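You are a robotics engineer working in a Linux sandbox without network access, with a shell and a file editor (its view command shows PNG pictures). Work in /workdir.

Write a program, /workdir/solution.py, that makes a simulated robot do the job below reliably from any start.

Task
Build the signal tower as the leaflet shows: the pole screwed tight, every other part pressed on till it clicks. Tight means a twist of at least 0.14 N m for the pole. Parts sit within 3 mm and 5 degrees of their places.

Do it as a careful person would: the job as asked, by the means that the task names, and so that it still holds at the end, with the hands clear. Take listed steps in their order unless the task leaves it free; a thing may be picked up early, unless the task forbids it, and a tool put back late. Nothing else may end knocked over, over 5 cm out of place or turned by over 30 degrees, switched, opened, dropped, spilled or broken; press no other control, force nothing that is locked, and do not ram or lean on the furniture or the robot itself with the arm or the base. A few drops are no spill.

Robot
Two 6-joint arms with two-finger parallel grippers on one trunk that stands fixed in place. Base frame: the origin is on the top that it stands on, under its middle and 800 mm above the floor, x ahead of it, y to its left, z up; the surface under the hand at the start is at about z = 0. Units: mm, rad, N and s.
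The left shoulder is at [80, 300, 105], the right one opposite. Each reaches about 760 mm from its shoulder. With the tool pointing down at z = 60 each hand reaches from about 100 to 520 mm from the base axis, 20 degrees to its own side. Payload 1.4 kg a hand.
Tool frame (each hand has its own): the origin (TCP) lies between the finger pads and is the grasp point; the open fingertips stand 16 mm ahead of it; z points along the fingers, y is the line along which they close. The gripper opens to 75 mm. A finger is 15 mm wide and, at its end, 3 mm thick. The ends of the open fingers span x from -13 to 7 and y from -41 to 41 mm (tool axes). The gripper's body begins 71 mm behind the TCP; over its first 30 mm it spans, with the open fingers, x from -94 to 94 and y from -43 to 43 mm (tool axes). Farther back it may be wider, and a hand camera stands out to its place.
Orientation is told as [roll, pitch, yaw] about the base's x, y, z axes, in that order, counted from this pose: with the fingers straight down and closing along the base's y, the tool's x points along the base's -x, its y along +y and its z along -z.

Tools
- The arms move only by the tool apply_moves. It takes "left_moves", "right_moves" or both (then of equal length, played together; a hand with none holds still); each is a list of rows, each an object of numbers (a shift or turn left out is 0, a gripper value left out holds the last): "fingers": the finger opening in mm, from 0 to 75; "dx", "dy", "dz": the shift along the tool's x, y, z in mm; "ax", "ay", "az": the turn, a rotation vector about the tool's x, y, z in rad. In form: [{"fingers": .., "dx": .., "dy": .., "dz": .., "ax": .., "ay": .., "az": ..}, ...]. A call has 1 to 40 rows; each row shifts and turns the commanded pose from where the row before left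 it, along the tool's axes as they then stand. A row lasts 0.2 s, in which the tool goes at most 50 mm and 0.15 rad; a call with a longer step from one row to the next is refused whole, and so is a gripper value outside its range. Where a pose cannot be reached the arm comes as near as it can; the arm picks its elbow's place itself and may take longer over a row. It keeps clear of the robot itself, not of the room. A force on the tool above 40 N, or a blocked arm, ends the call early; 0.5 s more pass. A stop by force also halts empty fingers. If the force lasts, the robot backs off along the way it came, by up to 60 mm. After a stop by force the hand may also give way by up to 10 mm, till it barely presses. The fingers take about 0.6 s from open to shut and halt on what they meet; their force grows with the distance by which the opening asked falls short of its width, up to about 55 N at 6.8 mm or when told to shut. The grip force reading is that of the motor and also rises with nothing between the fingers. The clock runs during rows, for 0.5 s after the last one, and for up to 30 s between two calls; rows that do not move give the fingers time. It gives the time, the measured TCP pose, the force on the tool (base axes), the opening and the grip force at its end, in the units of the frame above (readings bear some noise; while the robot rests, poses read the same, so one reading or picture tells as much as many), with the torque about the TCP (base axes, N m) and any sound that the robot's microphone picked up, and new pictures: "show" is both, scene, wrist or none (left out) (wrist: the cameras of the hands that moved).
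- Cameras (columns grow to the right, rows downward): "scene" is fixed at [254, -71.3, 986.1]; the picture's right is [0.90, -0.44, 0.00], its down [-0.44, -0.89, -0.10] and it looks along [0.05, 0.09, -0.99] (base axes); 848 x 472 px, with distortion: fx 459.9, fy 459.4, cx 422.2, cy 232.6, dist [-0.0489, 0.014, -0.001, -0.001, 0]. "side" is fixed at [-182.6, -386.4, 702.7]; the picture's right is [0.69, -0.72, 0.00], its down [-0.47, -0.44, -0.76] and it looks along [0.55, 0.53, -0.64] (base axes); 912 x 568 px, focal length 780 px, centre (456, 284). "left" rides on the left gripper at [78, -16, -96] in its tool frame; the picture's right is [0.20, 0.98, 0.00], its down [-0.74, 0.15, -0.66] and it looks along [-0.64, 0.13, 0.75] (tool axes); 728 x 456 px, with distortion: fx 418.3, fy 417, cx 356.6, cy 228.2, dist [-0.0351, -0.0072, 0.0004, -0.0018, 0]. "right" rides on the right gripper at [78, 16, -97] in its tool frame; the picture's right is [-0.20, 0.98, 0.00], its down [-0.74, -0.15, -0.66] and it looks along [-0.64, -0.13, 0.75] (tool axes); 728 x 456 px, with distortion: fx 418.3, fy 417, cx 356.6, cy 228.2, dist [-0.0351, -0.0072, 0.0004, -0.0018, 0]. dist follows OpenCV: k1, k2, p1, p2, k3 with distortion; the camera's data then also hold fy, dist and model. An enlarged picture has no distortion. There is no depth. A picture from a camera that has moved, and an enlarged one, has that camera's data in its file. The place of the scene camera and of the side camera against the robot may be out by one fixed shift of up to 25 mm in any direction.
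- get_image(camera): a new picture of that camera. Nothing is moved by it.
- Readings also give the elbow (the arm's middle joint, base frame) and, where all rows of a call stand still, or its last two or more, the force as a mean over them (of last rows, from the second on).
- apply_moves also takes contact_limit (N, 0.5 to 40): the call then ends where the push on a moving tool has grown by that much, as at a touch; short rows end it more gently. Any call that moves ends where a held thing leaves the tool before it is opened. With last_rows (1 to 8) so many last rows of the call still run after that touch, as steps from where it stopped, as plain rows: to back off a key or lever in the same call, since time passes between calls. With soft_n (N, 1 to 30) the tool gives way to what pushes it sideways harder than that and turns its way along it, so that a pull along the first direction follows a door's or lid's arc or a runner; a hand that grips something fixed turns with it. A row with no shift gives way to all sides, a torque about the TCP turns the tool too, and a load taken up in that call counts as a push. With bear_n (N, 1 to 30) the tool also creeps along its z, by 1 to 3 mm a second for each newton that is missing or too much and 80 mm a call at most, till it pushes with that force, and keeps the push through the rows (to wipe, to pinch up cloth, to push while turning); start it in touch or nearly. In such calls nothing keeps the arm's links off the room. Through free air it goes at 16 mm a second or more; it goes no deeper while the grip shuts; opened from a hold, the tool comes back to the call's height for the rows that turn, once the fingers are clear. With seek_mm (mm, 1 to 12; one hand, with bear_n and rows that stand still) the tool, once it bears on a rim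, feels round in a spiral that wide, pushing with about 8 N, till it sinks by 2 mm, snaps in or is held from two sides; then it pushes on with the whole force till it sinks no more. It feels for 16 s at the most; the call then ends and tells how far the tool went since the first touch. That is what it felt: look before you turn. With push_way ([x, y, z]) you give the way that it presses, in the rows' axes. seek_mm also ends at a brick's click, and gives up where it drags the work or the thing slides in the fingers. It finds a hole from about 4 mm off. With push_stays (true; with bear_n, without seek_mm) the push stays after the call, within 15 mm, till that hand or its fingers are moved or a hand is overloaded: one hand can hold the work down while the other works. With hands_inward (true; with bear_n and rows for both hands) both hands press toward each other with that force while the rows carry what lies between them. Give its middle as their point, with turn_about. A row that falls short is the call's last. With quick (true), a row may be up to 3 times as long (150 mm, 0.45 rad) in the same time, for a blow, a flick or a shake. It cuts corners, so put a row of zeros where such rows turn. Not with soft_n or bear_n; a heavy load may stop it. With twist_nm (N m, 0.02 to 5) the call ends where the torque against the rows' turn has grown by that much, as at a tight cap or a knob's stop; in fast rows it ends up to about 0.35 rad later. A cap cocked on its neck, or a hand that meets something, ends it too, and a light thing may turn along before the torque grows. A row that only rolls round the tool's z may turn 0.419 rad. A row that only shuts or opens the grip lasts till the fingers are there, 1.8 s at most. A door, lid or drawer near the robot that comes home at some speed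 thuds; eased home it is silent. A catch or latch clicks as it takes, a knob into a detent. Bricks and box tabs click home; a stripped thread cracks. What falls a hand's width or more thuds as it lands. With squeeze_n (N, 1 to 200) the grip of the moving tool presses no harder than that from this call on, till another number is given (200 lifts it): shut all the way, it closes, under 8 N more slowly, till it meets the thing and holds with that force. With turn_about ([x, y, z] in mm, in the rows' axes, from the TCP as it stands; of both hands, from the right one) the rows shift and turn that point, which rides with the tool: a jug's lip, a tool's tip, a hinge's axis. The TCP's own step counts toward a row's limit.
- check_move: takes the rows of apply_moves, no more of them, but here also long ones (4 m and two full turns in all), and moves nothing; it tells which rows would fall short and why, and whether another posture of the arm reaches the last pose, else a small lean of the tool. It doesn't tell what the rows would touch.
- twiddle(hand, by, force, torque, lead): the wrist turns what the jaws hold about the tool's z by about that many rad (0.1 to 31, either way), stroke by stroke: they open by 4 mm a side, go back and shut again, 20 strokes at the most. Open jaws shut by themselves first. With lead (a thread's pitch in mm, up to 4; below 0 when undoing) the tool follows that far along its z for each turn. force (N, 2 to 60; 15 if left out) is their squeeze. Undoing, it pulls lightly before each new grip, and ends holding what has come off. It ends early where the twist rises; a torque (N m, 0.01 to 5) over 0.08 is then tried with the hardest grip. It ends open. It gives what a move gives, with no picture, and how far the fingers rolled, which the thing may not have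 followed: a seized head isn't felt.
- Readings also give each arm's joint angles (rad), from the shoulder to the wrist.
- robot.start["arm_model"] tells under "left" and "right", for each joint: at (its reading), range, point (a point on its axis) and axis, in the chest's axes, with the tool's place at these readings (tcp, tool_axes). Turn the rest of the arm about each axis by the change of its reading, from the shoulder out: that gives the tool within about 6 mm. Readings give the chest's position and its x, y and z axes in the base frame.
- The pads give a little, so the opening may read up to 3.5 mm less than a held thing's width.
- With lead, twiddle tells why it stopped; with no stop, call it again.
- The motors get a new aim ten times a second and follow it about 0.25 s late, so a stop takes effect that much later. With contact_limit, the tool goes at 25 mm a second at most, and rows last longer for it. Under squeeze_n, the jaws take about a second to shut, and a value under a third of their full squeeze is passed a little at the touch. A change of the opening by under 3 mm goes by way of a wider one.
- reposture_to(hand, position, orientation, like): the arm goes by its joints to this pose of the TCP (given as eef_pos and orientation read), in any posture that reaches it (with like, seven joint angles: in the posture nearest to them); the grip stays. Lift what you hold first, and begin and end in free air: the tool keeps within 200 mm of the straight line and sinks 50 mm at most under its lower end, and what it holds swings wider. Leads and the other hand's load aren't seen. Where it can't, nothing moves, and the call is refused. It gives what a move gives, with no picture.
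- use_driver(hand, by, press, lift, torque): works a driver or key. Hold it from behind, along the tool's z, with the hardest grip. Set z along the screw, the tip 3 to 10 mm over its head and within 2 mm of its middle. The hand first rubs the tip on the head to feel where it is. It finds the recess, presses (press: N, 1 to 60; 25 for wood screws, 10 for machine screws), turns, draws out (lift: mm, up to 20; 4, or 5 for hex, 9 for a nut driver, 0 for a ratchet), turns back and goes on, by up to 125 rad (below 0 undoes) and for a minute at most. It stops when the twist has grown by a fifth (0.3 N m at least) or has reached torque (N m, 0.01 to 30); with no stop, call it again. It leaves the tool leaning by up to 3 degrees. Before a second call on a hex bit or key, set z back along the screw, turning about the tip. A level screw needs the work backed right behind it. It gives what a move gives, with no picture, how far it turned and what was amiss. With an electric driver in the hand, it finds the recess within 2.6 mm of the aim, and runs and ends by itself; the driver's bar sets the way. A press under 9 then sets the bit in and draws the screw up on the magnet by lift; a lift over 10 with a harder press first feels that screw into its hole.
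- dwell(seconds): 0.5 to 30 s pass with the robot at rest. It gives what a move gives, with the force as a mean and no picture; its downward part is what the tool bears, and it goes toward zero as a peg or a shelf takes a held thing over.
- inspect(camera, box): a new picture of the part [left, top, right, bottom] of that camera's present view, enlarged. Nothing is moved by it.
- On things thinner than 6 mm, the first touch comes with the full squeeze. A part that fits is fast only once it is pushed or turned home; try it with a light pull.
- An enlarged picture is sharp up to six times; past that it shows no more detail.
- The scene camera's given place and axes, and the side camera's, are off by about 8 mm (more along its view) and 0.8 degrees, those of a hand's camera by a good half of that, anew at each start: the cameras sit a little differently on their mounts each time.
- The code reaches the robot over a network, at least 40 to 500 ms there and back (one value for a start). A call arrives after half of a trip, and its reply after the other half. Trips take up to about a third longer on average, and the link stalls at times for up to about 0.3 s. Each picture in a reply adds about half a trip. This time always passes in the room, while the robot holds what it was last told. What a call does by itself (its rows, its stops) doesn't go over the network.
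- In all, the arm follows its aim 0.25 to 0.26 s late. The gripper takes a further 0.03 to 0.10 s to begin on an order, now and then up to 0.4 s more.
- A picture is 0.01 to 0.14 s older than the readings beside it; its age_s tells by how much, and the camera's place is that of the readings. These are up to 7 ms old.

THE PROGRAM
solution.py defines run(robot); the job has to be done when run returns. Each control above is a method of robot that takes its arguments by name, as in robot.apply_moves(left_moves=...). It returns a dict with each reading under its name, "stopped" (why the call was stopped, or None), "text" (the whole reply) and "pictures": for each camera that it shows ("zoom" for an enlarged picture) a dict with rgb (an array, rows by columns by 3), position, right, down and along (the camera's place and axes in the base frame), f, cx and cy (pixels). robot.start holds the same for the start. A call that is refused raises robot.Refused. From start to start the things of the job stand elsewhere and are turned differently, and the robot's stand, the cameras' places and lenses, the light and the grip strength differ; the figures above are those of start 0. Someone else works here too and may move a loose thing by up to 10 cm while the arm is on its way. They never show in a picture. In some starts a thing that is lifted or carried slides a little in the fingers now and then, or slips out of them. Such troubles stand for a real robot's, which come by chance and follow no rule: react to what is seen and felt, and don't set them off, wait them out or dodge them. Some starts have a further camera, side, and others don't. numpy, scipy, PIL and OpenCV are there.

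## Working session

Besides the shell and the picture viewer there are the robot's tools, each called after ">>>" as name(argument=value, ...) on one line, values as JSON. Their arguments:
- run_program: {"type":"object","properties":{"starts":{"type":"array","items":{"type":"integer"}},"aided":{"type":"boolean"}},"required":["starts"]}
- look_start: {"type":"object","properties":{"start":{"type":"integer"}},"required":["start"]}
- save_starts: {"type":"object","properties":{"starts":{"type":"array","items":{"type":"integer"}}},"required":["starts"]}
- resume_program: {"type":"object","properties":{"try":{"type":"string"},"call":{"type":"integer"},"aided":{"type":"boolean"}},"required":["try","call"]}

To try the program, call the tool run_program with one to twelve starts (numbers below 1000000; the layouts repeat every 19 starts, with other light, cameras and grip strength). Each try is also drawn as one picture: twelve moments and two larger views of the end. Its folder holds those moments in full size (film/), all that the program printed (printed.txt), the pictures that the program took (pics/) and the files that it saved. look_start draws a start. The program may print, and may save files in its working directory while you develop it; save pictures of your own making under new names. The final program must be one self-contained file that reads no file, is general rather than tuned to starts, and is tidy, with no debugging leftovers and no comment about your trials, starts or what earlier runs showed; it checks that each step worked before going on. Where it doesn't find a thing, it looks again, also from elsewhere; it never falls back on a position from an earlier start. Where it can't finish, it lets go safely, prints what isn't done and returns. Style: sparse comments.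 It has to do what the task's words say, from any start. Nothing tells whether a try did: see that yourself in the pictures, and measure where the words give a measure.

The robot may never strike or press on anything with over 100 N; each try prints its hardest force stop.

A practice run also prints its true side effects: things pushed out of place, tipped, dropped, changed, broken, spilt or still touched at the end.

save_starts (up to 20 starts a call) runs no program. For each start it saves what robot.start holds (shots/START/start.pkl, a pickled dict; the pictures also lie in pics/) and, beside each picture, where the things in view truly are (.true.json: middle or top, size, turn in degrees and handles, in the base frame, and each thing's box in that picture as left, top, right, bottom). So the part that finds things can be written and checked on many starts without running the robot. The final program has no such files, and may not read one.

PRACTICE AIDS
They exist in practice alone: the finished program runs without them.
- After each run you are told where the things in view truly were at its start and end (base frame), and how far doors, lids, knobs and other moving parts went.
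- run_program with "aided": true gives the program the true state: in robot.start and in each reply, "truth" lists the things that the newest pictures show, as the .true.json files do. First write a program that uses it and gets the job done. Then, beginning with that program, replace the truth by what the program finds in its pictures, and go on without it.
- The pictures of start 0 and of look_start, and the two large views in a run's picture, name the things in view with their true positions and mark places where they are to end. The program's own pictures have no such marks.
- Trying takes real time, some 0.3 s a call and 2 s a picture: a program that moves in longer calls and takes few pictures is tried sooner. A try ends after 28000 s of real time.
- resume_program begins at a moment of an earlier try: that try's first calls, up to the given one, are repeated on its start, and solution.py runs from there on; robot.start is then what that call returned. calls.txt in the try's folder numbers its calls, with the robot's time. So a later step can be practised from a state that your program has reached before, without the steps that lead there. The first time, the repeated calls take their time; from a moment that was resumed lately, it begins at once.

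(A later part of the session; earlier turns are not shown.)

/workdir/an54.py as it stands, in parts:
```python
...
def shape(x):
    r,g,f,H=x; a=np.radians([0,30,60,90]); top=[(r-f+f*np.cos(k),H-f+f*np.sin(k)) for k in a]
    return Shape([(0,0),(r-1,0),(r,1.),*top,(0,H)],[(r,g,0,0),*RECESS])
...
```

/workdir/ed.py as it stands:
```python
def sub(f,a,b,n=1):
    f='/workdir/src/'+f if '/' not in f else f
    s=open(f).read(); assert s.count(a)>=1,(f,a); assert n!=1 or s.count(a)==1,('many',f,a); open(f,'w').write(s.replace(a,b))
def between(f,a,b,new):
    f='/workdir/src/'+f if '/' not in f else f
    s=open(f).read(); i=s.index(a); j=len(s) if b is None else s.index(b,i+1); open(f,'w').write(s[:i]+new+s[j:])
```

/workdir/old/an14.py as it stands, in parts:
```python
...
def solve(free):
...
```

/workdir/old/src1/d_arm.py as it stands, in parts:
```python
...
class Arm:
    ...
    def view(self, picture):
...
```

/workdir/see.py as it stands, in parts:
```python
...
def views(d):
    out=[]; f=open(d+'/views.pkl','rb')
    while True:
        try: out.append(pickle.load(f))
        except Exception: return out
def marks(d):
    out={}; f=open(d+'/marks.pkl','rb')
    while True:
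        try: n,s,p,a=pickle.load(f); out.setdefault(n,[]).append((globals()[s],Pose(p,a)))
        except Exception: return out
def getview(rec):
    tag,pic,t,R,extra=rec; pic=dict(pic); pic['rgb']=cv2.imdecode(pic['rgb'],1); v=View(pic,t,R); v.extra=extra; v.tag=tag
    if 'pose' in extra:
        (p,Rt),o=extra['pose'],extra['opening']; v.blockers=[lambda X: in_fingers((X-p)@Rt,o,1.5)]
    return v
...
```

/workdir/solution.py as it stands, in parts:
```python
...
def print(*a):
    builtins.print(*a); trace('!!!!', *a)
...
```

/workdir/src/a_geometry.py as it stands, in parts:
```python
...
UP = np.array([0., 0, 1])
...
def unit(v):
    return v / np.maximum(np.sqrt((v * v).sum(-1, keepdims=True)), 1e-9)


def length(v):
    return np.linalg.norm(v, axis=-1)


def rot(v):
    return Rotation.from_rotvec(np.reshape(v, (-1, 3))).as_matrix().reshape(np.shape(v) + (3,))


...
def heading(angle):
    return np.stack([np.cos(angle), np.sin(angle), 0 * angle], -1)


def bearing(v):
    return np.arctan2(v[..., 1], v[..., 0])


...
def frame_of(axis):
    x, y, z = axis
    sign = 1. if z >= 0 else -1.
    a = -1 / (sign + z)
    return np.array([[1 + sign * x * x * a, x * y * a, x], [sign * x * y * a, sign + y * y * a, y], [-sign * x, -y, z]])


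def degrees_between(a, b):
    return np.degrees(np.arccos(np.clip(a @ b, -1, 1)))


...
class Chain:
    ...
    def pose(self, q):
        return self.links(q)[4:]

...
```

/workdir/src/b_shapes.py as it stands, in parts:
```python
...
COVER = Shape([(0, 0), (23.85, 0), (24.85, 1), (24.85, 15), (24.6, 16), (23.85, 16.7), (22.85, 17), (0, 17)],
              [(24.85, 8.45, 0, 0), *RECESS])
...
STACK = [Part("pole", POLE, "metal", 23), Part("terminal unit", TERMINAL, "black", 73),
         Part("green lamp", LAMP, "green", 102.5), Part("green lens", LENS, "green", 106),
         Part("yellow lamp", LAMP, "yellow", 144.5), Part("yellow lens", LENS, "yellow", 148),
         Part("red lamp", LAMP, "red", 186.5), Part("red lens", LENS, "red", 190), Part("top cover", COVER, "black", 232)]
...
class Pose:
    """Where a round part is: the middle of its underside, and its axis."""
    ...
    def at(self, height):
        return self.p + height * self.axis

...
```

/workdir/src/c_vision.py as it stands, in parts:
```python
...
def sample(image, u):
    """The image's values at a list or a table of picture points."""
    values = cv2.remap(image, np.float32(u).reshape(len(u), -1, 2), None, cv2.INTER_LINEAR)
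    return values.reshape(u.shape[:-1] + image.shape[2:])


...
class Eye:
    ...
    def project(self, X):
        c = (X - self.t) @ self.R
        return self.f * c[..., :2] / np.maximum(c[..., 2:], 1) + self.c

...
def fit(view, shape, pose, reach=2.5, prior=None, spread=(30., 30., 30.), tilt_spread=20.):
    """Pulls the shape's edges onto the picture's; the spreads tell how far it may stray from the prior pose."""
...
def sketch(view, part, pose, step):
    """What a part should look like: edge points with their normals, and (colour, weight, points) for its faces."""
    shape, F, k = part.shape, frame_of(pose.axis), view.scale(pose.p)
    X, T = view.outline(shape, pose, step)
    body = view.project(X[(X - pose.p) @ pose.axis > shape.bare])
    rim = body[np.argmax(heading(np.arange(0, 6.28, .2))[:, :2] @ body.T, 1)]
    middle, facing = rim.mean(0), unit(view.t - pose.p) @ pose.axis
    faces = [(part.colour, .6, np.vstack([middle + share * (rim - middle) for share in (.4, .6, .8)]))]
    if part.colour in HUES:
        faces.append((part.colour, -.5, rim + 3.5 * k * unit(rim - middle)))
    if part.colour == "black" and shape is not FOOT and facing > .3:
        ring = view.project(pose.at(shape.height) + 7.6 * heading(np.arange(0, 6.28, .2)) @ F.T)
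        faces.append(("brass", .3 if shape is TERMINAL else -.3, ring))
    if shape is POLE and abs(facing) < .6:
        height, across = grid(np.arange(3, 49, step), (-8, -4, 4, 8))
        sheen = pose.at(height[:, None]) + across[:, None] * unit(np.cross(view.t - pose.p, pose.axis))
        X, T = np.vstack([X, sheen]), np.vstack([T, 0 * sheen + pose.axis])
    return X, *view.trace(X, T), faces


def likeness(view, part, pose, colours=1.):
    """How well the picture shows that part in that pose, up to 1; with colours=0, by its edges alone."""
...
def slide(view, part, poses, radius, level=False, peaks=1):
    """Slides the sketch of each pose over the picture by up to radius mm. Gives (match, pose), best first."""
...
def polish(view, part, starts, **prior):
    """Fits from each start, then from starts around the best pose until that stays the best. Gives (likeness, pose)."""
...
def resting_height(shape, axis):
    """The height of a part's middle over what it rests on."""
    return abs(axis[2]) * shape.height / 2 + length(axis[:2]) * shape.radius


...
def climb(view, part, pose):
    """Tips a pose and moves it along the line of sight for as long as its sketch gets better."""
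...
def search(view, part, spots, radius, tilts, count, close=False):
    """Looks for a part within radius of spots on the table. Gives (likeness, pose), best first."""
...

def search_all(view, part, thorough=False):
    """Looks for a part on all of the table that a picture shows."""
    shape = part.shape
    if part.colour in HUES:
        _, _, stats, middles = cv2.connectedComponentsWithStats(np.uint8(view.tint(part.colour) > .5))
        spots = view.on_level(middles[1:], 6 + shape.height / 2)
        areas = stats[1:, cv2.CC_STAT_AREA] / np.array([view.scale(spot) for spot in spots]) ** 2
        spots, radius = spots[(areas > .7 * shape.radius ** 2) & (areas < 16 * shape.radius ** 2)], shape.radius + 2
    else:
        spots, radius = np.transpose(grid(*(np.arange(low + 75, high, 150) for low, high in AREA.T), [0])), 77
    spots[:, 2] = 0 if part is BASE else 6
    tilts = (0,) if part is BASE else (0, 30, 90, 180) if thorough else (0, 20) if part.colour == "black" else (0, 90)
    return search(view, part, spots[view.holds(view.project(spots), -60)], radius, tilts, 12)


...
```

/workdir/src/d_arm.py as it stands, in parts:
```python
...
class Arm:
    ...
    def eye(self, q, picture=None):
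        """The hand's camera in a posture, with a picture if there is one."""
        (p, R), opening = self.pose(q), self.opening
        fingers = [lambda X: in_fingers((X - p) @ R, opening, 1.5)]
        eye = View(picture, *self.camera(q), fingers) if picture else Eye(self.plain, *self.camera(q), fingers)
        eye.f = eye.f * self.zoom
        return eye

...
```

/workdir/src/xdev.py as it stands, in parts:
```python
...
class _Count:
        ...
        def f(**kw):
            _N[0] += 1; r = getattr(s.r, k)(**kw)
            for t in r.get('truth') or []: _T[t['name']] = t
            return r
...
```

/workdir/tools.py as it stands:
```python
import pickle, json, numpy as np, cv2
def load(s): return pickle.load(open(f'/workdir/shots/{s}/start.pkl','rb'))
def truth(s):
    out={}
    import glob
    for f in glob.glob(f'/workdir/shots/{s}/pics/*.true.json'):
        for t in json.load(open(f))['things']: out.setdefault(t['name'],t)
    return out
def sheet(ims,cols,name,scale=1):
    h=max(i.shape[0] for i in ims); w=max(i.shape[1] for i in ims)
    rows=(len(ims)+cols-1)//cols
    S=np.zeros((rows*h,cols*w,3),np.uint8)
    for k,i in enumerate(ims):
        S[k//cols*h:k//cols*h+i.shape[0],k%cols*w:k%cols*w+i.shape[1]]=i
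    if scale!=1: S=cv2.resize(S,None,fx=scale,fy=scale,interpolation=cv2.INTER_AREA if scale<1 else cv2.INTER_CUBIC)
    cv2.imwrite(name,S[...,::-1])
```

View /workdir/runs/021_start7/film.png

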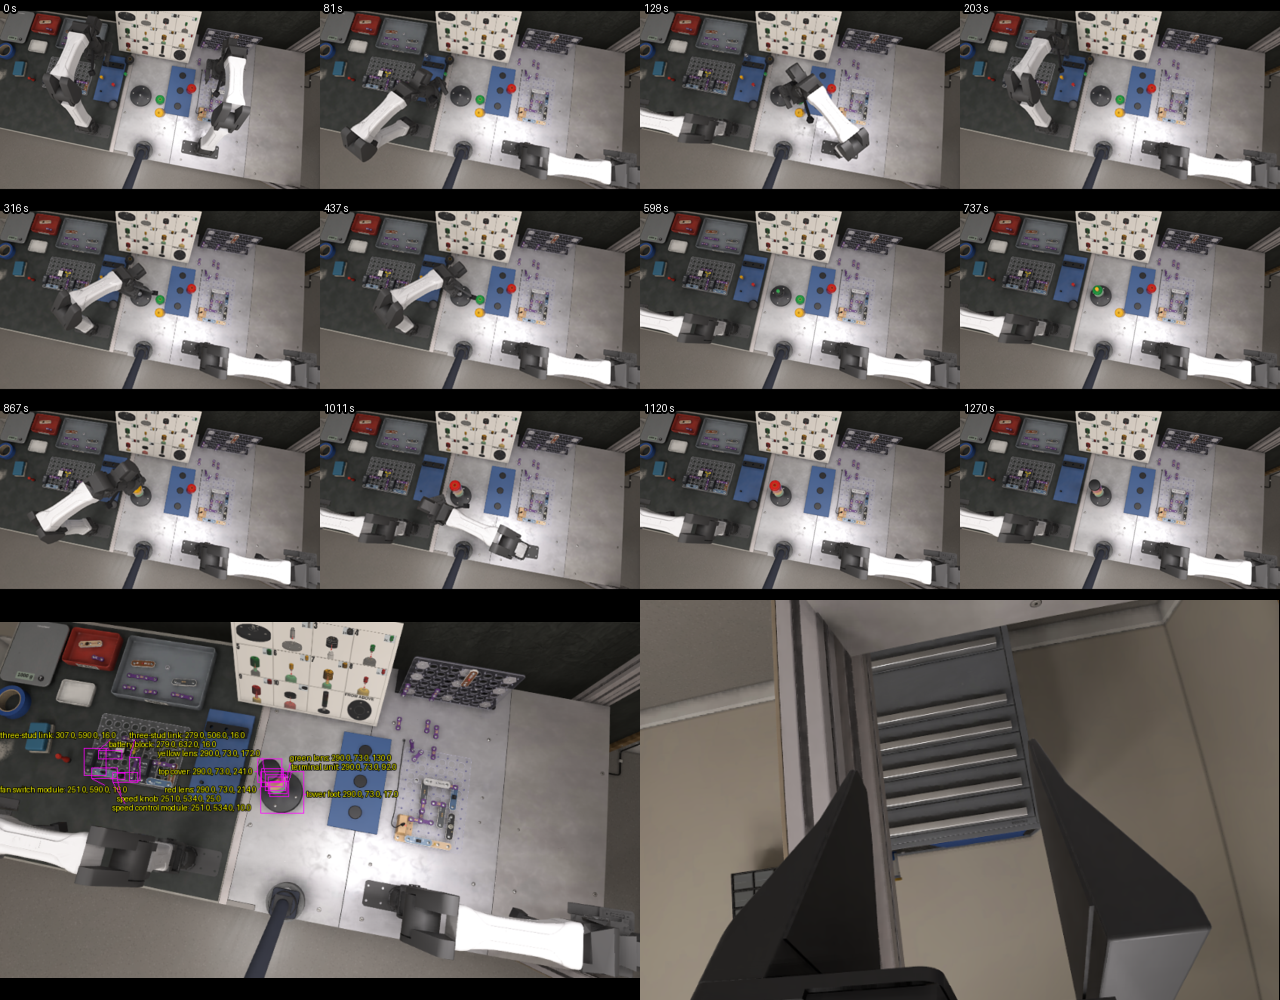

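```bash
cd /workdir && export OMP_NUM_THREADS=1 OPENBLAS_NUM_THREADS=1; grep -E "view (8[89]|9[0-9]|10[0-3]) " runs/021_start7/trace.txt | sed -E 's/ +/ /g' | cut -c1-170; python see.py r21_7 88 89 90 91 93 94 96 97 98 100 101 102 -c 4
```

```text
 view 88 search top cover 5.7s [(0.94, 26), (0.94, 22), (0.93, 27), (0.79, 21), (0.78, 24)]
 view 89 search top cover 5.4s [(0.82, 42), (0.82, 42), (0.8, 31), (0.79, 23), (0.79, 23)]
 view 90 search top cover 5.7s [(0.71, 22), (0.69, 21), (0.67, 23), (0.54, 42), (0.5, 48)]
 view 91 refind top cover 2.8s [-2.6 2.9 -2.1] turned 0.9 edges 0.29 like 0.21
 survey view 92 5s foot [286.3 71.4 0. ] leaflet [541. 58. 0.] gain (1.003+0.006j)
 view 93 search top cover 4.8s [(0.73, 14), (0.72, 15), (0.53, 92), (0.52, 67), (0.5, 55)]
 view 94 refind top cover 1.7s [3.4 4.5 2.1] turned 0.8 edges 0.40 like 0.40
 survey view 95 5s foot [286.3 71.4 0. ] leaflet [541. 58. 0.] gain (1.003+0.004j)
 view 96 search top cover 4.7s [(0.87, 16), (0.85, 12), (0.84, 12), (0.84, 23), (0.62, 44)]
 view 97 search top cover 4.8s [(0.89, 47), (0.89, 46), (0.88, 47), (0.86, 15), (0.85, 8)]
 view 98 refind top cover 1.3s [2.4 5.5 4.1] turned 1.1 edges 0.26 like 0.26
 survey view 99 5s foot [286.3 71.4 0. ] leaflet [541. 58. 0.] gain (1.003+0.004j)
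 view 100 search top cover 5.7s [(0.76, 20), (0.76, 22), (0.61, 32), (0.54, 54), (0.53, 54)]
 view 101 refind top cover 0.8s [-3.4 0.1 1.3] turned 1.1 edges 0.78 like 0.78
 view 102 hold [ 0.2 -3.1 -1.4] slant -40.4 -> -40.1 y -0.5 edges 0.70
 view 103 hold [ 0.2 0.1 -0.2] slant -40.1 -> -40.2 y -0.3 edges 0.68
```

View /workdir/v/see.png

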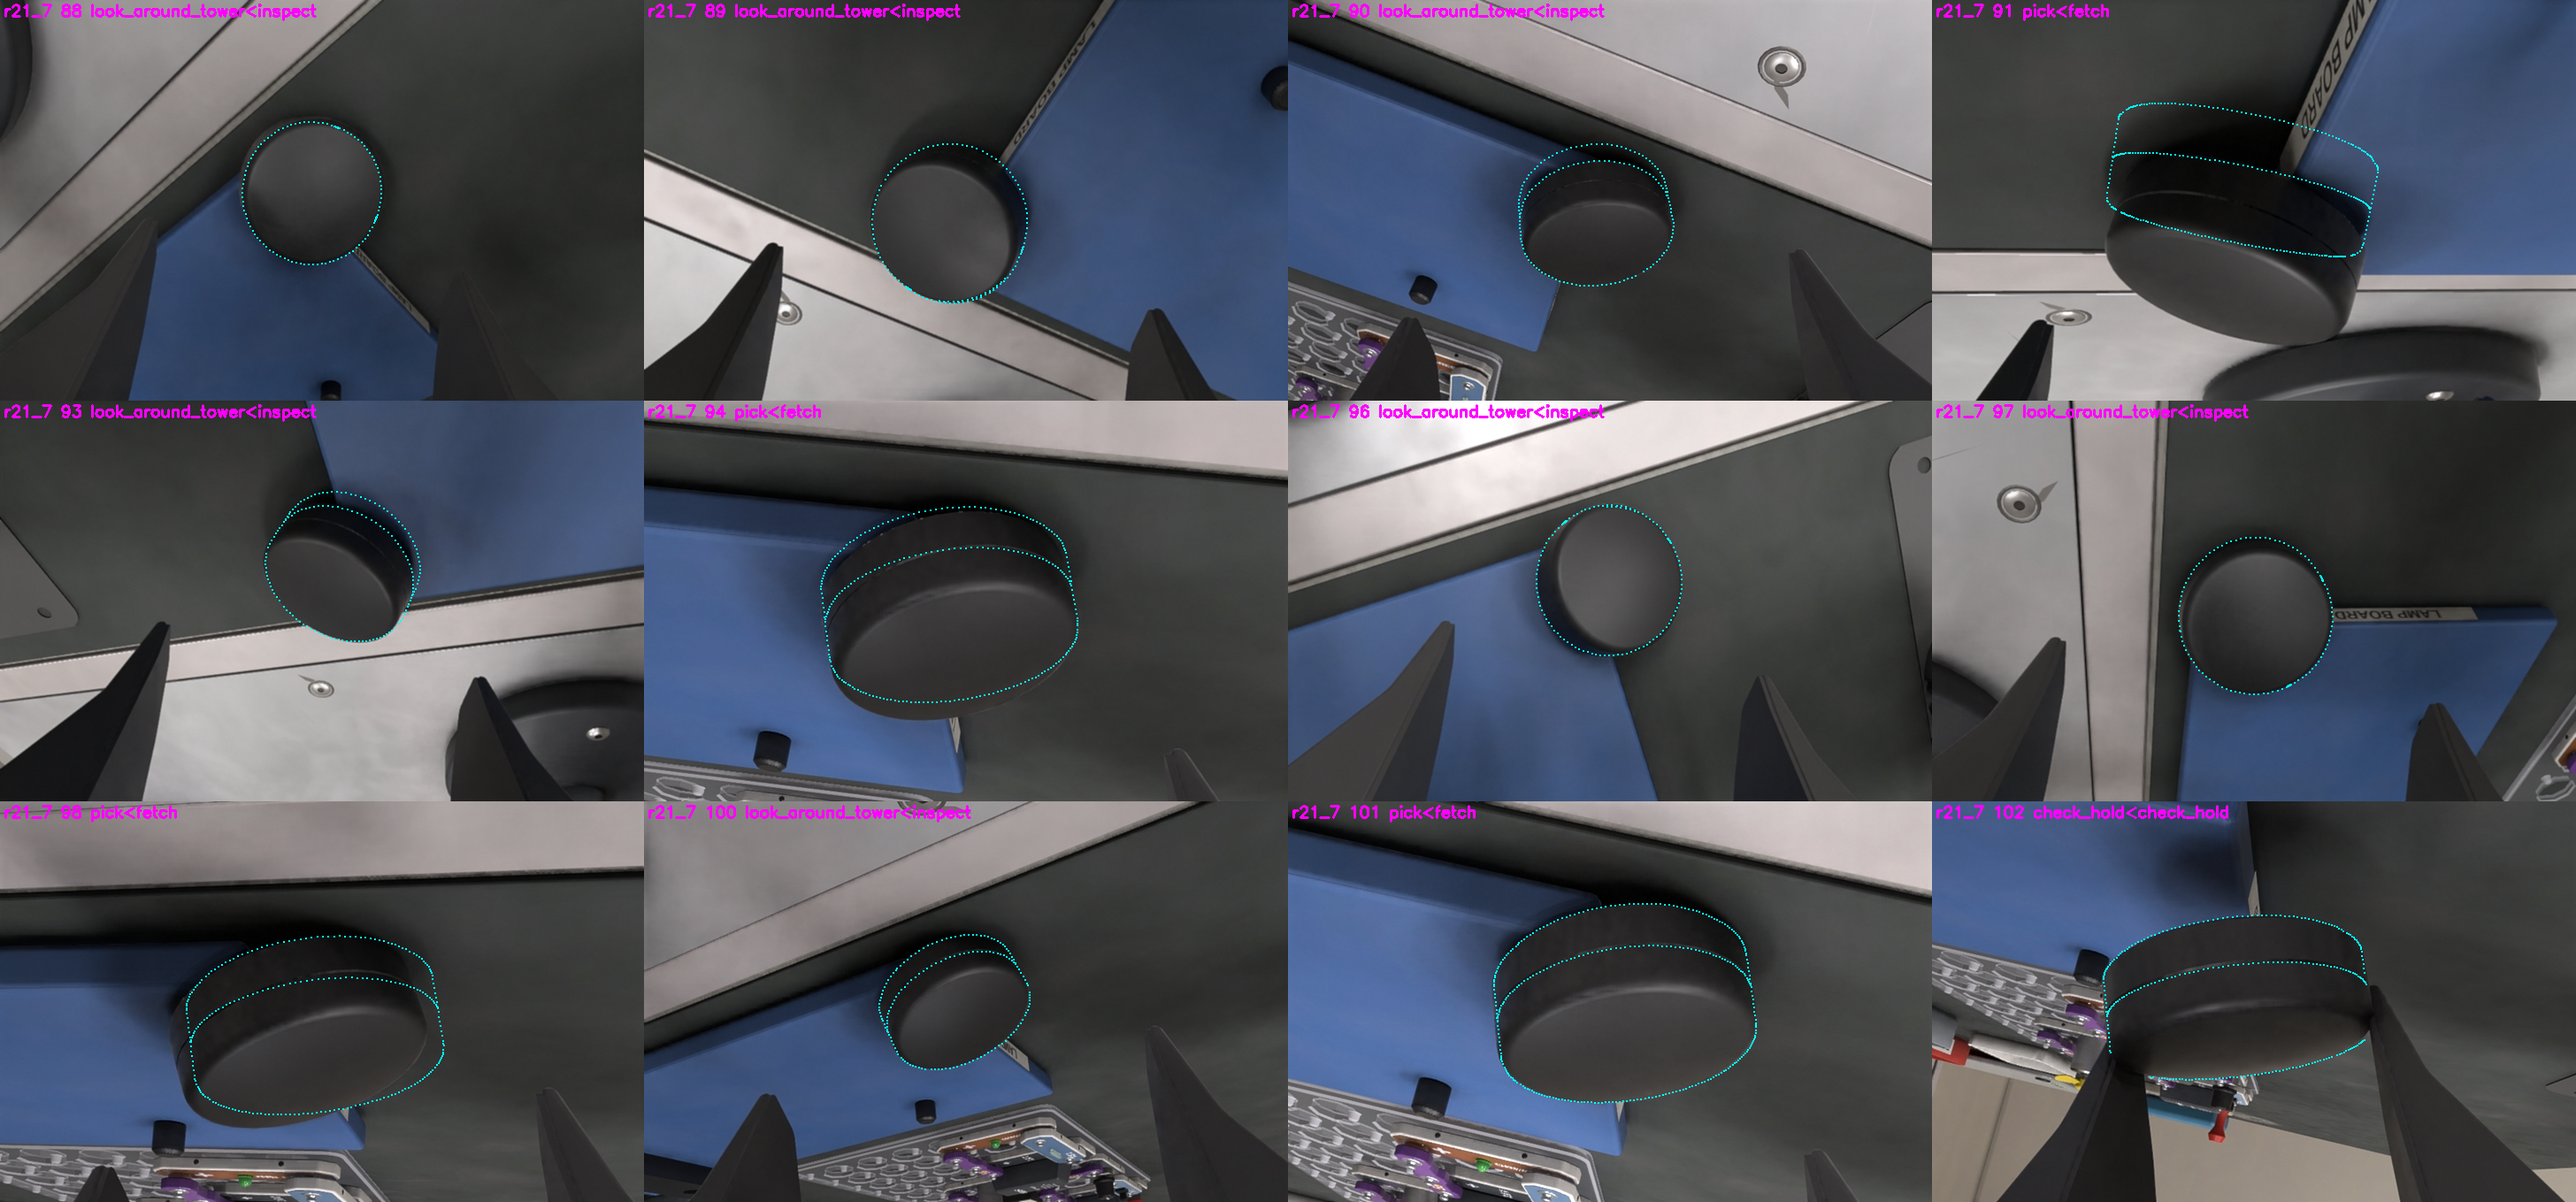

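```bash
cd /workdir && cat see.py && ls runs && cat > an57.py <<'EOF'
import pickle, numpy as np, glob, sys, time
from see import *
import solution as S
np.set_printoptions(precision=1, suppress=True, linewidth=200)
def covers():
    for d in sorted(glob.glob('runs/0[12][189]_start*'))+sorted(glob.glob('runs/02[1-9]_start*')):
        if not glob.glob(d+'/marks.pkl'): continue
        yield d
for d in covers(): print(d, end=' ')
EOF
python an57.py
```

```text
# usage: see.py RUNDIR n1 n2 ... [-c cols] [-z scale]  -> v/see.png
import sys; from lib import *
def views(d):
    out=[]; f=open(d+'/views.pkl','rb')
    while True:
        try: out.append(pickle.load(f))
        except Exception: return out
def marks(d):
    out={}; f=open(d+'/marks.pkl','rb')
    while True:
        try: n,s,p,a=pickle.load(f); out.setdefault(n,[]).append((globals()[s],Pose(p,a)))
        except Exception: return out
def getview(rec):
    tag,pic,t,R,extra=rec; pic=dict(pic); pic['rgb']=cv2.imdecode(pic['rgb'],1); v=View(pic,t,R); v.extra=extra; v.tag=tag
    if 'pose' in extra:
        (p,Rt),o=extra['pose'],extra['opening']; v.blockers=[lambda X: in_fingers((X-p)@Rt,o,1.5)]
    return v
def rundir(k): return glob.glob(f'/workdir/runs/{int(k):03d}_*')[0] if '_' not in str(k) else glob.glob('/workdir/runs/%03d_start%s'%(int(k.split('_')[0]),k.split('_')[1]))[0]
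if __name__=='__main__':
    a=sys.argv[1:]; cols,z,plain=2,1.,False
    if '-c' in a: i=a.index('-c'); cols=int(a[i+1]); del a[i:i+2]
    if '-z' in a: i=a.index('-z'); z=float(a[i+1]); del a[i:i+2]
    if '-p' in a: a.remove('-p'); plain=True
    ims=[]
    for x in a:
        if x.startswith('r'): d=rundir(x[1:]); V,M=views(d),marks(d); name=x; continue
        n=int(x); v=getview(V[n]); im=v.rgb.copy()
        for sh,pose in ([] if plain else M.get(n,[])): draw(v,sh,pose,im)
        cv2.putText(im,f'{name} {n} {v.tag}',(4,18),0,.6,(255,0,255),2); ims.append(im)
    sheet(ims,cols,'/workdir/v/see.png',z)
002_start0
003_start11
004_start9
005_start3
006_start11
007_start0
008_start0
009_start0
010_start0
011_start0
012_start0
014_start1
014_start15
014_start4
014_start9
015_start0
015_start10
015_start11
015_start12
015_start2
015_start3
015_start5
015_start6
015_start7
015_start8
016_start13
016_start14
016_start16
016_start17
016_start18
017_start0
017_start11
017_start6
018_start0
019_start1
019_start10
019_start2
019_start3
019_start4
019_start5
019_start6
019_start7
019_start8
019_start9
020_start0
021_start7
runs/018_start0 runs/019_start1 runs/019_start10 runs/019_start2 runs/019_start3 runs/019_start4 runs/019_start5 runs/019_start6 runs/019_start7 runs/019_start8 runs/019_start9 runs/021_start7 runs/021_start7 
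```

```bash
cd /workdir && export OMP_NUM_THREADS=1 OPENBLAS_NUM_THREADS=1; cat lib.py; cat > an57.py <<'EOF'
from see import *
np.set_printoptions(precision=1, suppress=True, linewidth=200)
out=[]
for d in ['runs/018_start0']+sorted(glob.glob('runs/019_*'))+['runs/021_start7']:
    V,M=views(d),marks(d); T=None
    for n,rec in enumerate(V):
        if rec[0]=='top': T=rec[4]['truth']; continue
        if n in M and M[n][0][0] is COVER and ('inspect' in rec[0] or 'pick' in rec[0]):
            out.append((d,n,rec,T.get('top cover'),M[n][0][1]))
pickle.dump(out,open('covers.pkl','wb'))
print(len(out), out[-1][3])
for d,n,rec,T,P in out: print(d,n,rec[0][:12],P.at(8.5)-T['centre'],round(P.tilt),T['tilt'])
EOF
python an57.py
```

```text
import glob
for f in sorted(glob.glob('/workdir/src/[a-w]_*.py')): exec(compile(open(f).read(),f,'exec'),globals())
from tools import *
np.set_printoptions(precision=2,suppress=True,linewidth=170)
def draw(view,shape,pose,im=None,col=(0,255,255),z=1,step=None):
    im=cv2.resize(view.rgb,None,fx=z,fy=z,interpolation=cv2.INTER_CUBIC) if im is None else im
    X,T=view.outline(shape,pose,step or max(.5,5/view.scale(pose.p)/z)); X=X[view.sees(X)]
    for u in view.project(X):
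        x,y=np.round((u+.5)*z-.5).astype(int); im[max(y,0):y+2,max(x,0):x+2]=col
    return im
26 {'name': 'top cover', 'centre': [213.0, 214.0, 17.0], 'size': [50.0, 50.0, 17.0], 'yaw': -41.0, 'tilt': 21, 'foot_top_z': [-4.0, 38.0]}
runs/018_start0 80 inspect<loca [-4.   0.3  1.3] 3 0
runs/018_start0 81 pick<fetch [-4.9  2.   0.7] 3 0
runs/019_start1 83 inspect<loca [ 3.3 -3.1  3.1] 17 20
runs/019_start1 84 inspect<loca [-0.1 -2.  -0.3] 19 20
runs/019_start1 85 pick<fetch [ 1.7 -1.2 -0.2] 21 20
runs/019_start2 89 inspect<loca [-6.5  0.  -0.6] 2 0
runs/019_start2 90 pick<fetch [-7.1  2.8 -0.1] 2 0
runs/019_start3 80 inspect<loca [ 0.2 -1.4 -2.5] 1 0
runs/019_start3 81 pick<fetch [-0.5 -0.9 -3. ] 1 0
runs/019_start4 84 inspect<loca [-7.5  5.9 -1.6] 0 0
runs/019_start4 85 pick<fetch [-6.8  6.7 -2.7] 1 0
runs/019_start6 83 inspect<loca [ 9.2 -1.8 -0.4] 0 0
runs/019_start6 84 pick<fetch [16.5 -0.3  2.7] 1 0
runs/019_start7 80 inspect<loca [-0.9  1.6 -0.1] 22 21
runs/019_start7 81 pick<fetch [-0.8  1.8  1.7] 21 21
runs/021_start7 88 look_around_ [ 5.8  3.2 -9.6] 26 21
runs/021_start7 89 look_around_ [ 3.7 -3.1 -4.1] 42 21
runs/021_start7 90 look_around_ [ 6.7 -0.   1.7] 22 21
runs/021_start7 91 pick<fetch [  3.2   6.3 -12. ] 25 21
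runs/021_start7 93 look_around_ [ 1.7 -1.9 -3.1] 14 21
runs/021_start7 94 pick<fetch [5.6 4.1 0.8] 16 21
runs/021_start7 96 look_around_ [-0.3 -1.6 -5.9] 16 21
runs/021_start7 97 look_around_ [ 3.3 -0.5 -1.4] 47 21
runs/021_start7 98 pick<fetch [3.4 4.7 2.7] 12 21
runs/021_start7 100 look_around_ [7.6 5.1 1.9] 20 21
runs/021_start7 101 pick<fetch [5.1 6.7 2.3] 21 21
```

```bash
cd /workdir && export OMP_NUM_THREADS=1 OPENBLAS_NUM_THREADS=1; cat > an58.py <<'EOF'
from see import *
import time
C=pickle.load(open('covers.pkl','rb'))
ref={}
for d,n,rec,T,P in C: ref[d]=P
# brightness over the fillet's normal angle
ang=np.radians(np.arange(-40,131,10))
prof=np.array([(24.85,15+2*a) if a<0 else (22.85-2*(a-np.pi/2),17) if a>np.pi/2 else (22.85+2*np.cos(a),15+2*np.sin(a)) for a in ang])
print(np.degrees(ang).round().astype(int))
for d,n,rec,T,P in C:
    if 'pick' not in rec[0] or n in (91,94,98): continue
    v=getview(rec); F=frame_of(P.axis); e=(v.t-P.p)@F; b=bearing(e)
    for off in (-.7,0,.7):
        out=heading(b+off+np.linspace(-.2,.2,15))
        X=(prof[:,0,None,None]*out+prof[:,1,None,None]*UP)@F.T+P.p
        print(d[5:],n,off,(sample(v.tone.mean(2),v.project(X)).mean(1)*10).round().astype(int))
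EOF
python an58.py
```

```text
[-40 -30 -20 -10   0  10  20  30  40  50  60  70  80  90 100 110 120 130]
018_start0 81 -0.7 [60 60 60 60 60 60 60 61 62 63 65 67 68 69 69 69 69 69]
018_start0 81 0 [67 72 80 88 92 89 84 78 73 71 72 72 72 73 73 73 73 73]
018_start0 81 0.7 [66 68 71 75 80 85 88 90 86 79 74 73 72 72 72 72 72 72]
019_start1 85 -0.7 [58 59 60 61 63 64 65 65 65 66 66 67 68 68 68 68 68 68]
019_start1 85 0 [60 61 64 69 75 80 80 82 87 87 80 73 71 71 71 71 71 71]
019_start1 85 0.7 [67 68 71 74 78 83 87 88 87 86 84 81 79 79 79 79 79 78]
019_start2 90 -0.7 [54 54 55 55 55 56 56 56 56 57 59 62 63 64 64 64 65 65]
019_start2 90 0 [63 68 74 81 87 87 82 76 70 68 68 69 69 69 69 69 69 69]
019_start2 90 0.7 [63 65 68 71 75 79 83 84 79 74 72 71 72 72 72 72 72 73]
019_start3 81 -0.7 [51 51 51 52 53 53 54 54 55 56 57 59 61 63 64 65 66 66]
019_start3 81 0 [57 58 60 62 66 73 81 86 83 78 72 67 65 65 65 66 66 67]
019_start3 81 0.7 [64 64 64 65 65 66 68 70 74 76 75 72 69 69 69 69 70 70]
019_start4 85 -0.7 [50 51 51 52 52 53 54 55 57 60 62 65 68 69 70 70 70 70]
019_start4 85 0 [55 57 59 62 66 72 75 77 78 76 72 69 68 69 69 69 69 69]
019_start4 85 0.7 [62 64 65 67 69 73 77 82 85 87 82 76 73 72 71 71 71 70]
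019_start6 84 -0.7 [58 58 59 60 62 65 70 75 80 82 80 78 75 73 72 71 70 69]
019_start6 84 0 [56 58 60 65 70 77 80 78 74 73 71 68 66 66 65 65 65 65]
019_start6 84 0.7 [58 59 59 59 59 59 58 58 58 59 59 60 60 60 60 60 60 60]
019_start7 81 -0.7 [64 64 63 63 64 65 66 69 73 77 81 85 86 84 82 82 82 81]
019_start7 81 0 [60 59 58 57 56 55 54 56 63 68 76 82 81 78 76 75 75 75]
019_start7 81 0.7 [52 52 52 52 53 54 55 59 63 67 68 68 67 67 66 66 66 66]
021_start7 101 -0.7 [69 70 72 74 76 81 87 91 93 93 90 88 88 88 88 88 87 87]
021_start7 101 0 [73 73 74 77 81 87 90 96 99 95 89 89 89 89 89 89 89 89]
021_start7 101 0.7 [70 69 69 69 69 69 71 76 83 90 92 91 90 90 90 90 89 89]
```

```bash
cd /workdir && export OMP_NUM_THREADS=1 OPENBLAS_NUM_THREADS=1; cat > e1.py <<'EOF'
from ed import *
sub('c_vision.py', '''        X, T = np.vstack([X, sheen]), np.vstack([T, 0 * sheen + pose.axis])
''', '''        X, T = np.vstack([X, sheen]), np.vstack([T, 0 * sheen + pose.axis])
    if shape is COVER and .2 < facing < .96:
        out = heading(bearing((view.t - pose.p) @ F) + np.arange(-1.3, 1.3, step / shape.radius)) @ F.T
        X, T = np.vstack([X, pose.at(15.5) + shape.radius * out]), np.vstack([T, np.cross(pose.axis, out)])
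''')
sub('c_vision.py', '''def search_all(view, part, thorough=False):''', '''def search_close(view, part, guess):
    """The likeliest poses of a part in a close view, however it is turned."""
    middle = guess.at(part.shape.height / 2)
    found = search(view, part, [middle - resting_height(part.shape, guess.axis) * UP], 32, (0, 20, 45, 70, 90, 180), 5, close=True)
    found = [pose for _, pose in found[:4] if abs((pose.at(part.shape.height / 2) - middle)[2]) < 30]
    return [polish(view, part, [pose])[1] for pose in found[:1]] + found[1:]


def compare(views, part, pose):
    """Keeps a pose's axis and fits its place in each view. Gives the mean likeness, and the pose that suits all views."""
    half = part.shape.height / 2
    fits = [max((fit(view, part.shape, start, spread=(8, 8, 8), tilt_spread=.5) for start in (pose, slide(view, part, [pose], 10)[0][1])),
                key=lambda other: likeness(view, part, other)) for view in views]
    sights = [unit(other.at(half) - view.t) for view, other in zip(views, fits)]
    weights = [np.eye(3) - .9 * np.outer(sight, sight) for sight in sights]
    middle = np.linalg.solve(sum(weights), sum(weight @ other.at(half) for weight, other in zip(weights, fits)))
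    return np.mean([likeness(view, part, other) for view, other in zip(views, fits)]), Pose(middle - half * pose.axis, pose.axis)


def search_all(view, part, thorough=False):''')
EOF
python e1.py; cat > an59.py <<'EOF'
from see import *
import time
np.set_printoptions(precision=1, suppress=True, linewidth=200)
C=pickle.load(open('covers.pkl','rb'))
ref={}
for d,n,rec,T,P in C: ref[d]=P
part=STACK[-1]
res={}
for d,n,rec,T,P in C:
    v=getview(rec); t=time.time(); found=search_close(v,part,Pose(ref[d].p+[3,-4,5],UP)); res[d,n]=v,found
    print(d[5:],n,rec[0][:4],f'{time.time()-t:.0f}s facing {-unit(ref[d].p-v.t)@ref[d].axis:.2f}',[(round(float(likeness(v,part,f)),2),round(degrees_between(f.axis,ref[d].axis)),round(length(f.at(8.5)-ref[d].at(8.5)))) for f in found])
d='runs/021_start7'
for ns in ((88,89),(88,89,90),(96,97),(93,94)):
    vs=[res[d,n][0] for n in ns]; t=time.time()
    out=sorted([compare(vs,part,p) for n in ns for p in res[d,n][1]],key=lambda o:-o[0])
    print(ns,f'{time.time()-t:.0f}s',[(round(float(s),2),round(degrees_between(f.axis,ref[d].axis)),round(length(f.at(8.5)-ref[d].at(8.5)))) for s,f in out])
EOF
python an59.py
```

```text
018_start0 80 insp 4s facing 0.69 [(0.83, 0, 7), (0.83, 1, 6), (0.59, 11, 2), (0.51, 50, 7)]
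018_start0 81 pick 4s facing 0.47 [(0.74, 1, 6), (0.74, 1, 6), (0.53, 178, 8), (0.45, 2, 6)]
019_start1 83 insp 4s facing 0.94 [(0.8, 9, 6), (0.8, 8, 3), (0.76, 16, 3), (0.76, 31, 3)]
019_start1 84 insp 3s facing 0.68 [(0.79, 1, 7), (0.68, 8, 3), (0.52, 41, 6), (0.58, 175, 7)]
019_start1 85 pick 5s facing 0.41 [(0.71, 1, 5), (0.27, 28, 51), (0.24, 11, 9)]
019_start2 89 insp 3s facing 0.71 [(0.82, 1, 6), (0.82, 1, 6), (0.55, 42, 8), (0.51, 41, 6)]
019_start2 90 pick 5s facing 0.48 [(0.74, 2, 6), (0.5, 2, 6), (0.53, 179, 6), (0.29, 6, 17)]
019_start3 80 insp 3s facing 0.70 [(0.82, 1, 6), (0.81, 0, 7), (0.49, 28, 6), (0.55, 179, 7)]
019_start3 81 pick 4s facing 0.45 [(0.74, 20, 48), (0.73, 1, 7), (0.51, 19, 37), (0.5, 3, 3)]
019_start4 84 insp 3s facing 0.73 [(0.85, 1, 5), (0.85, 1, 5), (0.64, 40, 5), (0.64, 85, 3)]
019_start4 85 pick 6s facing 0.45 [(0.76, 1, 6), (0.74, 1, 3), (0.51, 21, 51), (0.56, 179, 5)]
019_start6 83 insp 3s facing 0.71 [(0.69, 7, 9), (0.64, 9, 9), (0.6, 31, 10), (0.55, 62, 8)]
019_start6 84 pick 5s facing 0.44 [(0.71, 2, 4), (0.7, 2, 5), (0.53, 179, 3), (0.46, 179, 7)]
019_start7 80 insp 4s facing 0.78 [(0.74, 1, 7), (0.71, 46, 12), (0.7, 47, 10), (0.69, 24, 10)]
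019_start7 81 pick 7s facing 0.46 [(0.39, 48, 4), (0.37, 8, 33), (0.36, 6, 24), (0.36, 54, 4)]
021_start7 88 look 4s facing 0.95 [(0.9, 9, 12), (0.9, 5, 12), (0.86, 26, 10), (0.84, 8, 11)]
021_start7 89 look 3s facing 0.89 [(0.73, 26, 15), (0.77, 37, 11), (0.76, 20, 10), (0.74, 37, 15)]
021_start7 90 look 3s facing 0.58 [(0.71, 1, 2), (0.48, 5, 25), (0.44, 13, 21), (0.41, 57, 13)]
021_start7 91 pick 4s facing 0.46 [(0.74, 3, 14), (0.55, 29, 84), (0.49, 31, 51), (0.22, 26, 59)]
021_start7 93 look 3s facing 0.64 [(0.77, 2, 13), (0.58, 38, 14), (0.58, 39, 13), (0.58, 48, 14)]
021_start7 94 pick 4s facing 0.54 [(0.75, 0, 1), (0.32, 46, 46), (0.31, 46, 46), (0.26, 1, 28)]
021_start7 96 look 3s facing 0.87 [(0.71, 1, 11), (0.66, 9, 9), (0.57, 38, 16), (0.54, 40, 12)]
021_start7 97 look 2s facing 0.93 [(0.86, 28, 8), (0.85, 15, 9), (0.75, 10, 12), (0.56, 29, 31)]
021_start7 98 pick 6s facing 0.45 [(0.77, 0, 2), (0.31, 41, 82), (0.23, 8, 70), (0.22, 2, 43)]
021_start7 100 look 3s facing 0.60 [(0.73, 1, 3), (0.5, 60, 12), (0.44, 13, 30), (0.44, 13, 31)]
021_start7 101 pick 4s facing 0.48 [(0.34, 6, 39), (0.3, 51, 50), (0.3, 52, 47), (0.2, 1, 37)]
(88, 89) 2s [(0.76, 9, 10), (0.75, 8, 10), (0.72, 5, 10), (0.67, 26, 11), (0.67, 20, 10), (0.62, 26, 11), (0.61, 37, 13), (0.6, 37, 13)]
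(88, 89, 90) 4s [(0.72, 1, 7), (0.69, 9, 8), (0.67, 5, 7), (0.66, 8, 7), (0.61, 26, 8), (0.55, 20, 9), (0.53, 13, 11), (0.49, 37, 18), (0.49, 26, 11), (0.46, 37, 17), (0.42, 5, 15), (0.35, 57, 10)]
(96, 97) 2s [(0.73, 1, 9), (0.7, 9, 9), (0.69, 10, 9), (0.68, 15, 9), (0.62, 28, 9), (0.49, 38, 11), (0.46, 40, 10), (0.39, 29, 18)]
(93, 94) 3s [(0.63, 2, 6), (0.57, 0, 3), (0.39, 39, 22), (0.39, 38, 21), (0.37, 48, 21), (0.22, 1, 18), (-0.03, 46, 38), (-0.04, 46, 38)]
```

```bash
cd /workdir && export OMP_NUM_THREADS=1 OPENBLAS_NUM_THREADS=1; cat > an60.py <<'EOF'
from see import *
import time
np.set_printoptions(precision=1, suppress=True, linewidth=200)
C=pickle.load(open('covers.pkl','rb'))
ref={}
for d,n,rec,T,P in C: ref[d]=P
part=STACK[-1]; rng=np.random.default_rng(1)
for d,n,rec,T,P in C:
    if 'pick' not in rec[0]: continue
    v=getview(rec); row=[]
    for k in range(4):
        ax=rot(unit(np.cross(ref[d].axis,rng.normal(size=3)))*np.radians(12))@ref[d].axis
        pose=P if k==0 else Pose(ref[d].at(8.5)+rng.normal(size=3)*4-8.5*ax,ax)
        t=time.time()
        sight=unit(pose.p-v.t)
        starts=[climb(v,part,s) for _,s in slide(v,part,[Pose(pose.p+dd*sight,pose.axis) for dd in (-8,0,8)],16)[:2]]
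        s,f=polish(v,part,starts,prior=pose,spread=(8,8,8),tilt_spread=10.)
        row.append((round(float(s),2),round(degrees_between(f.axis,ref[d].axis)),round(length(f.at(8.5)-ref[d].at(8.5))),round(time.time()-t)))
    print(d[5:],n,row)
EOF
python an60.py
```

```text
018_start0 81 [(0.74, 1, 5, 1), (0.74, 1, 5, 1), (0.74, 1, 5, 1), (0.74, 1, 5, 1)]
019_start1 85 [(0.7, 1, 5, 1), (0.7, 1, 5, 1), (0.7, 1, 5, 2), (0.71, 1, 5, 1)]
019_start2 90 [(0.75, 2, 5, 1), (0.72, 1, 5, 1), (0.74, 2, 6, 1), (0.74, 2, 5, 1)]
019_start3 81 [(0.74, 1, 6, 1), (0.73, 1, 6, 1), (0.73, 1, 7, 1), (0.74, 1, 7, 1)]
019_start4 85 [(0.78, 0, 5, 1), (0.77, 1, 6, 1), (0.77, 1, 6, 1), (0.76, 1, 5, 1)]
019_start6 84 [(0.71, 2, 3, 1), (0.77, 1, 3, 2), (0.77, 1, 3, 1), (0.74, 1, 1, 2)]
019_start7 81 [(0.67, 2, 3, 2), (0.68, 2, 3, 2), (0.68, 2, 3, 2), (0.67, 1, 3, 2)]
021_start7 91 [(0.33, 21, 16, 2), (0.71, 3, 12, 1), (0.72, 3, 12, 1), (0.71, 3, 12, 1)]
021_start7 94 [(0.75, 0, 1, 1), (0.75, 0, 1, 1), (0.75, 0, 1, 1), (0.75, 0, 1, 1)]
021_start7 98 [(0.76, 0, 2, 1), (0.76, 0, 2, 1), (0.76, 0, 2, 1), (0.77, 0, 2, 1)]
021_start7 101 [(0.75, 0, 0, 1), (0.75, 0, 0, 1), (0.75, 0, 0, 1), (0.75, 0, 0, 1)]
```

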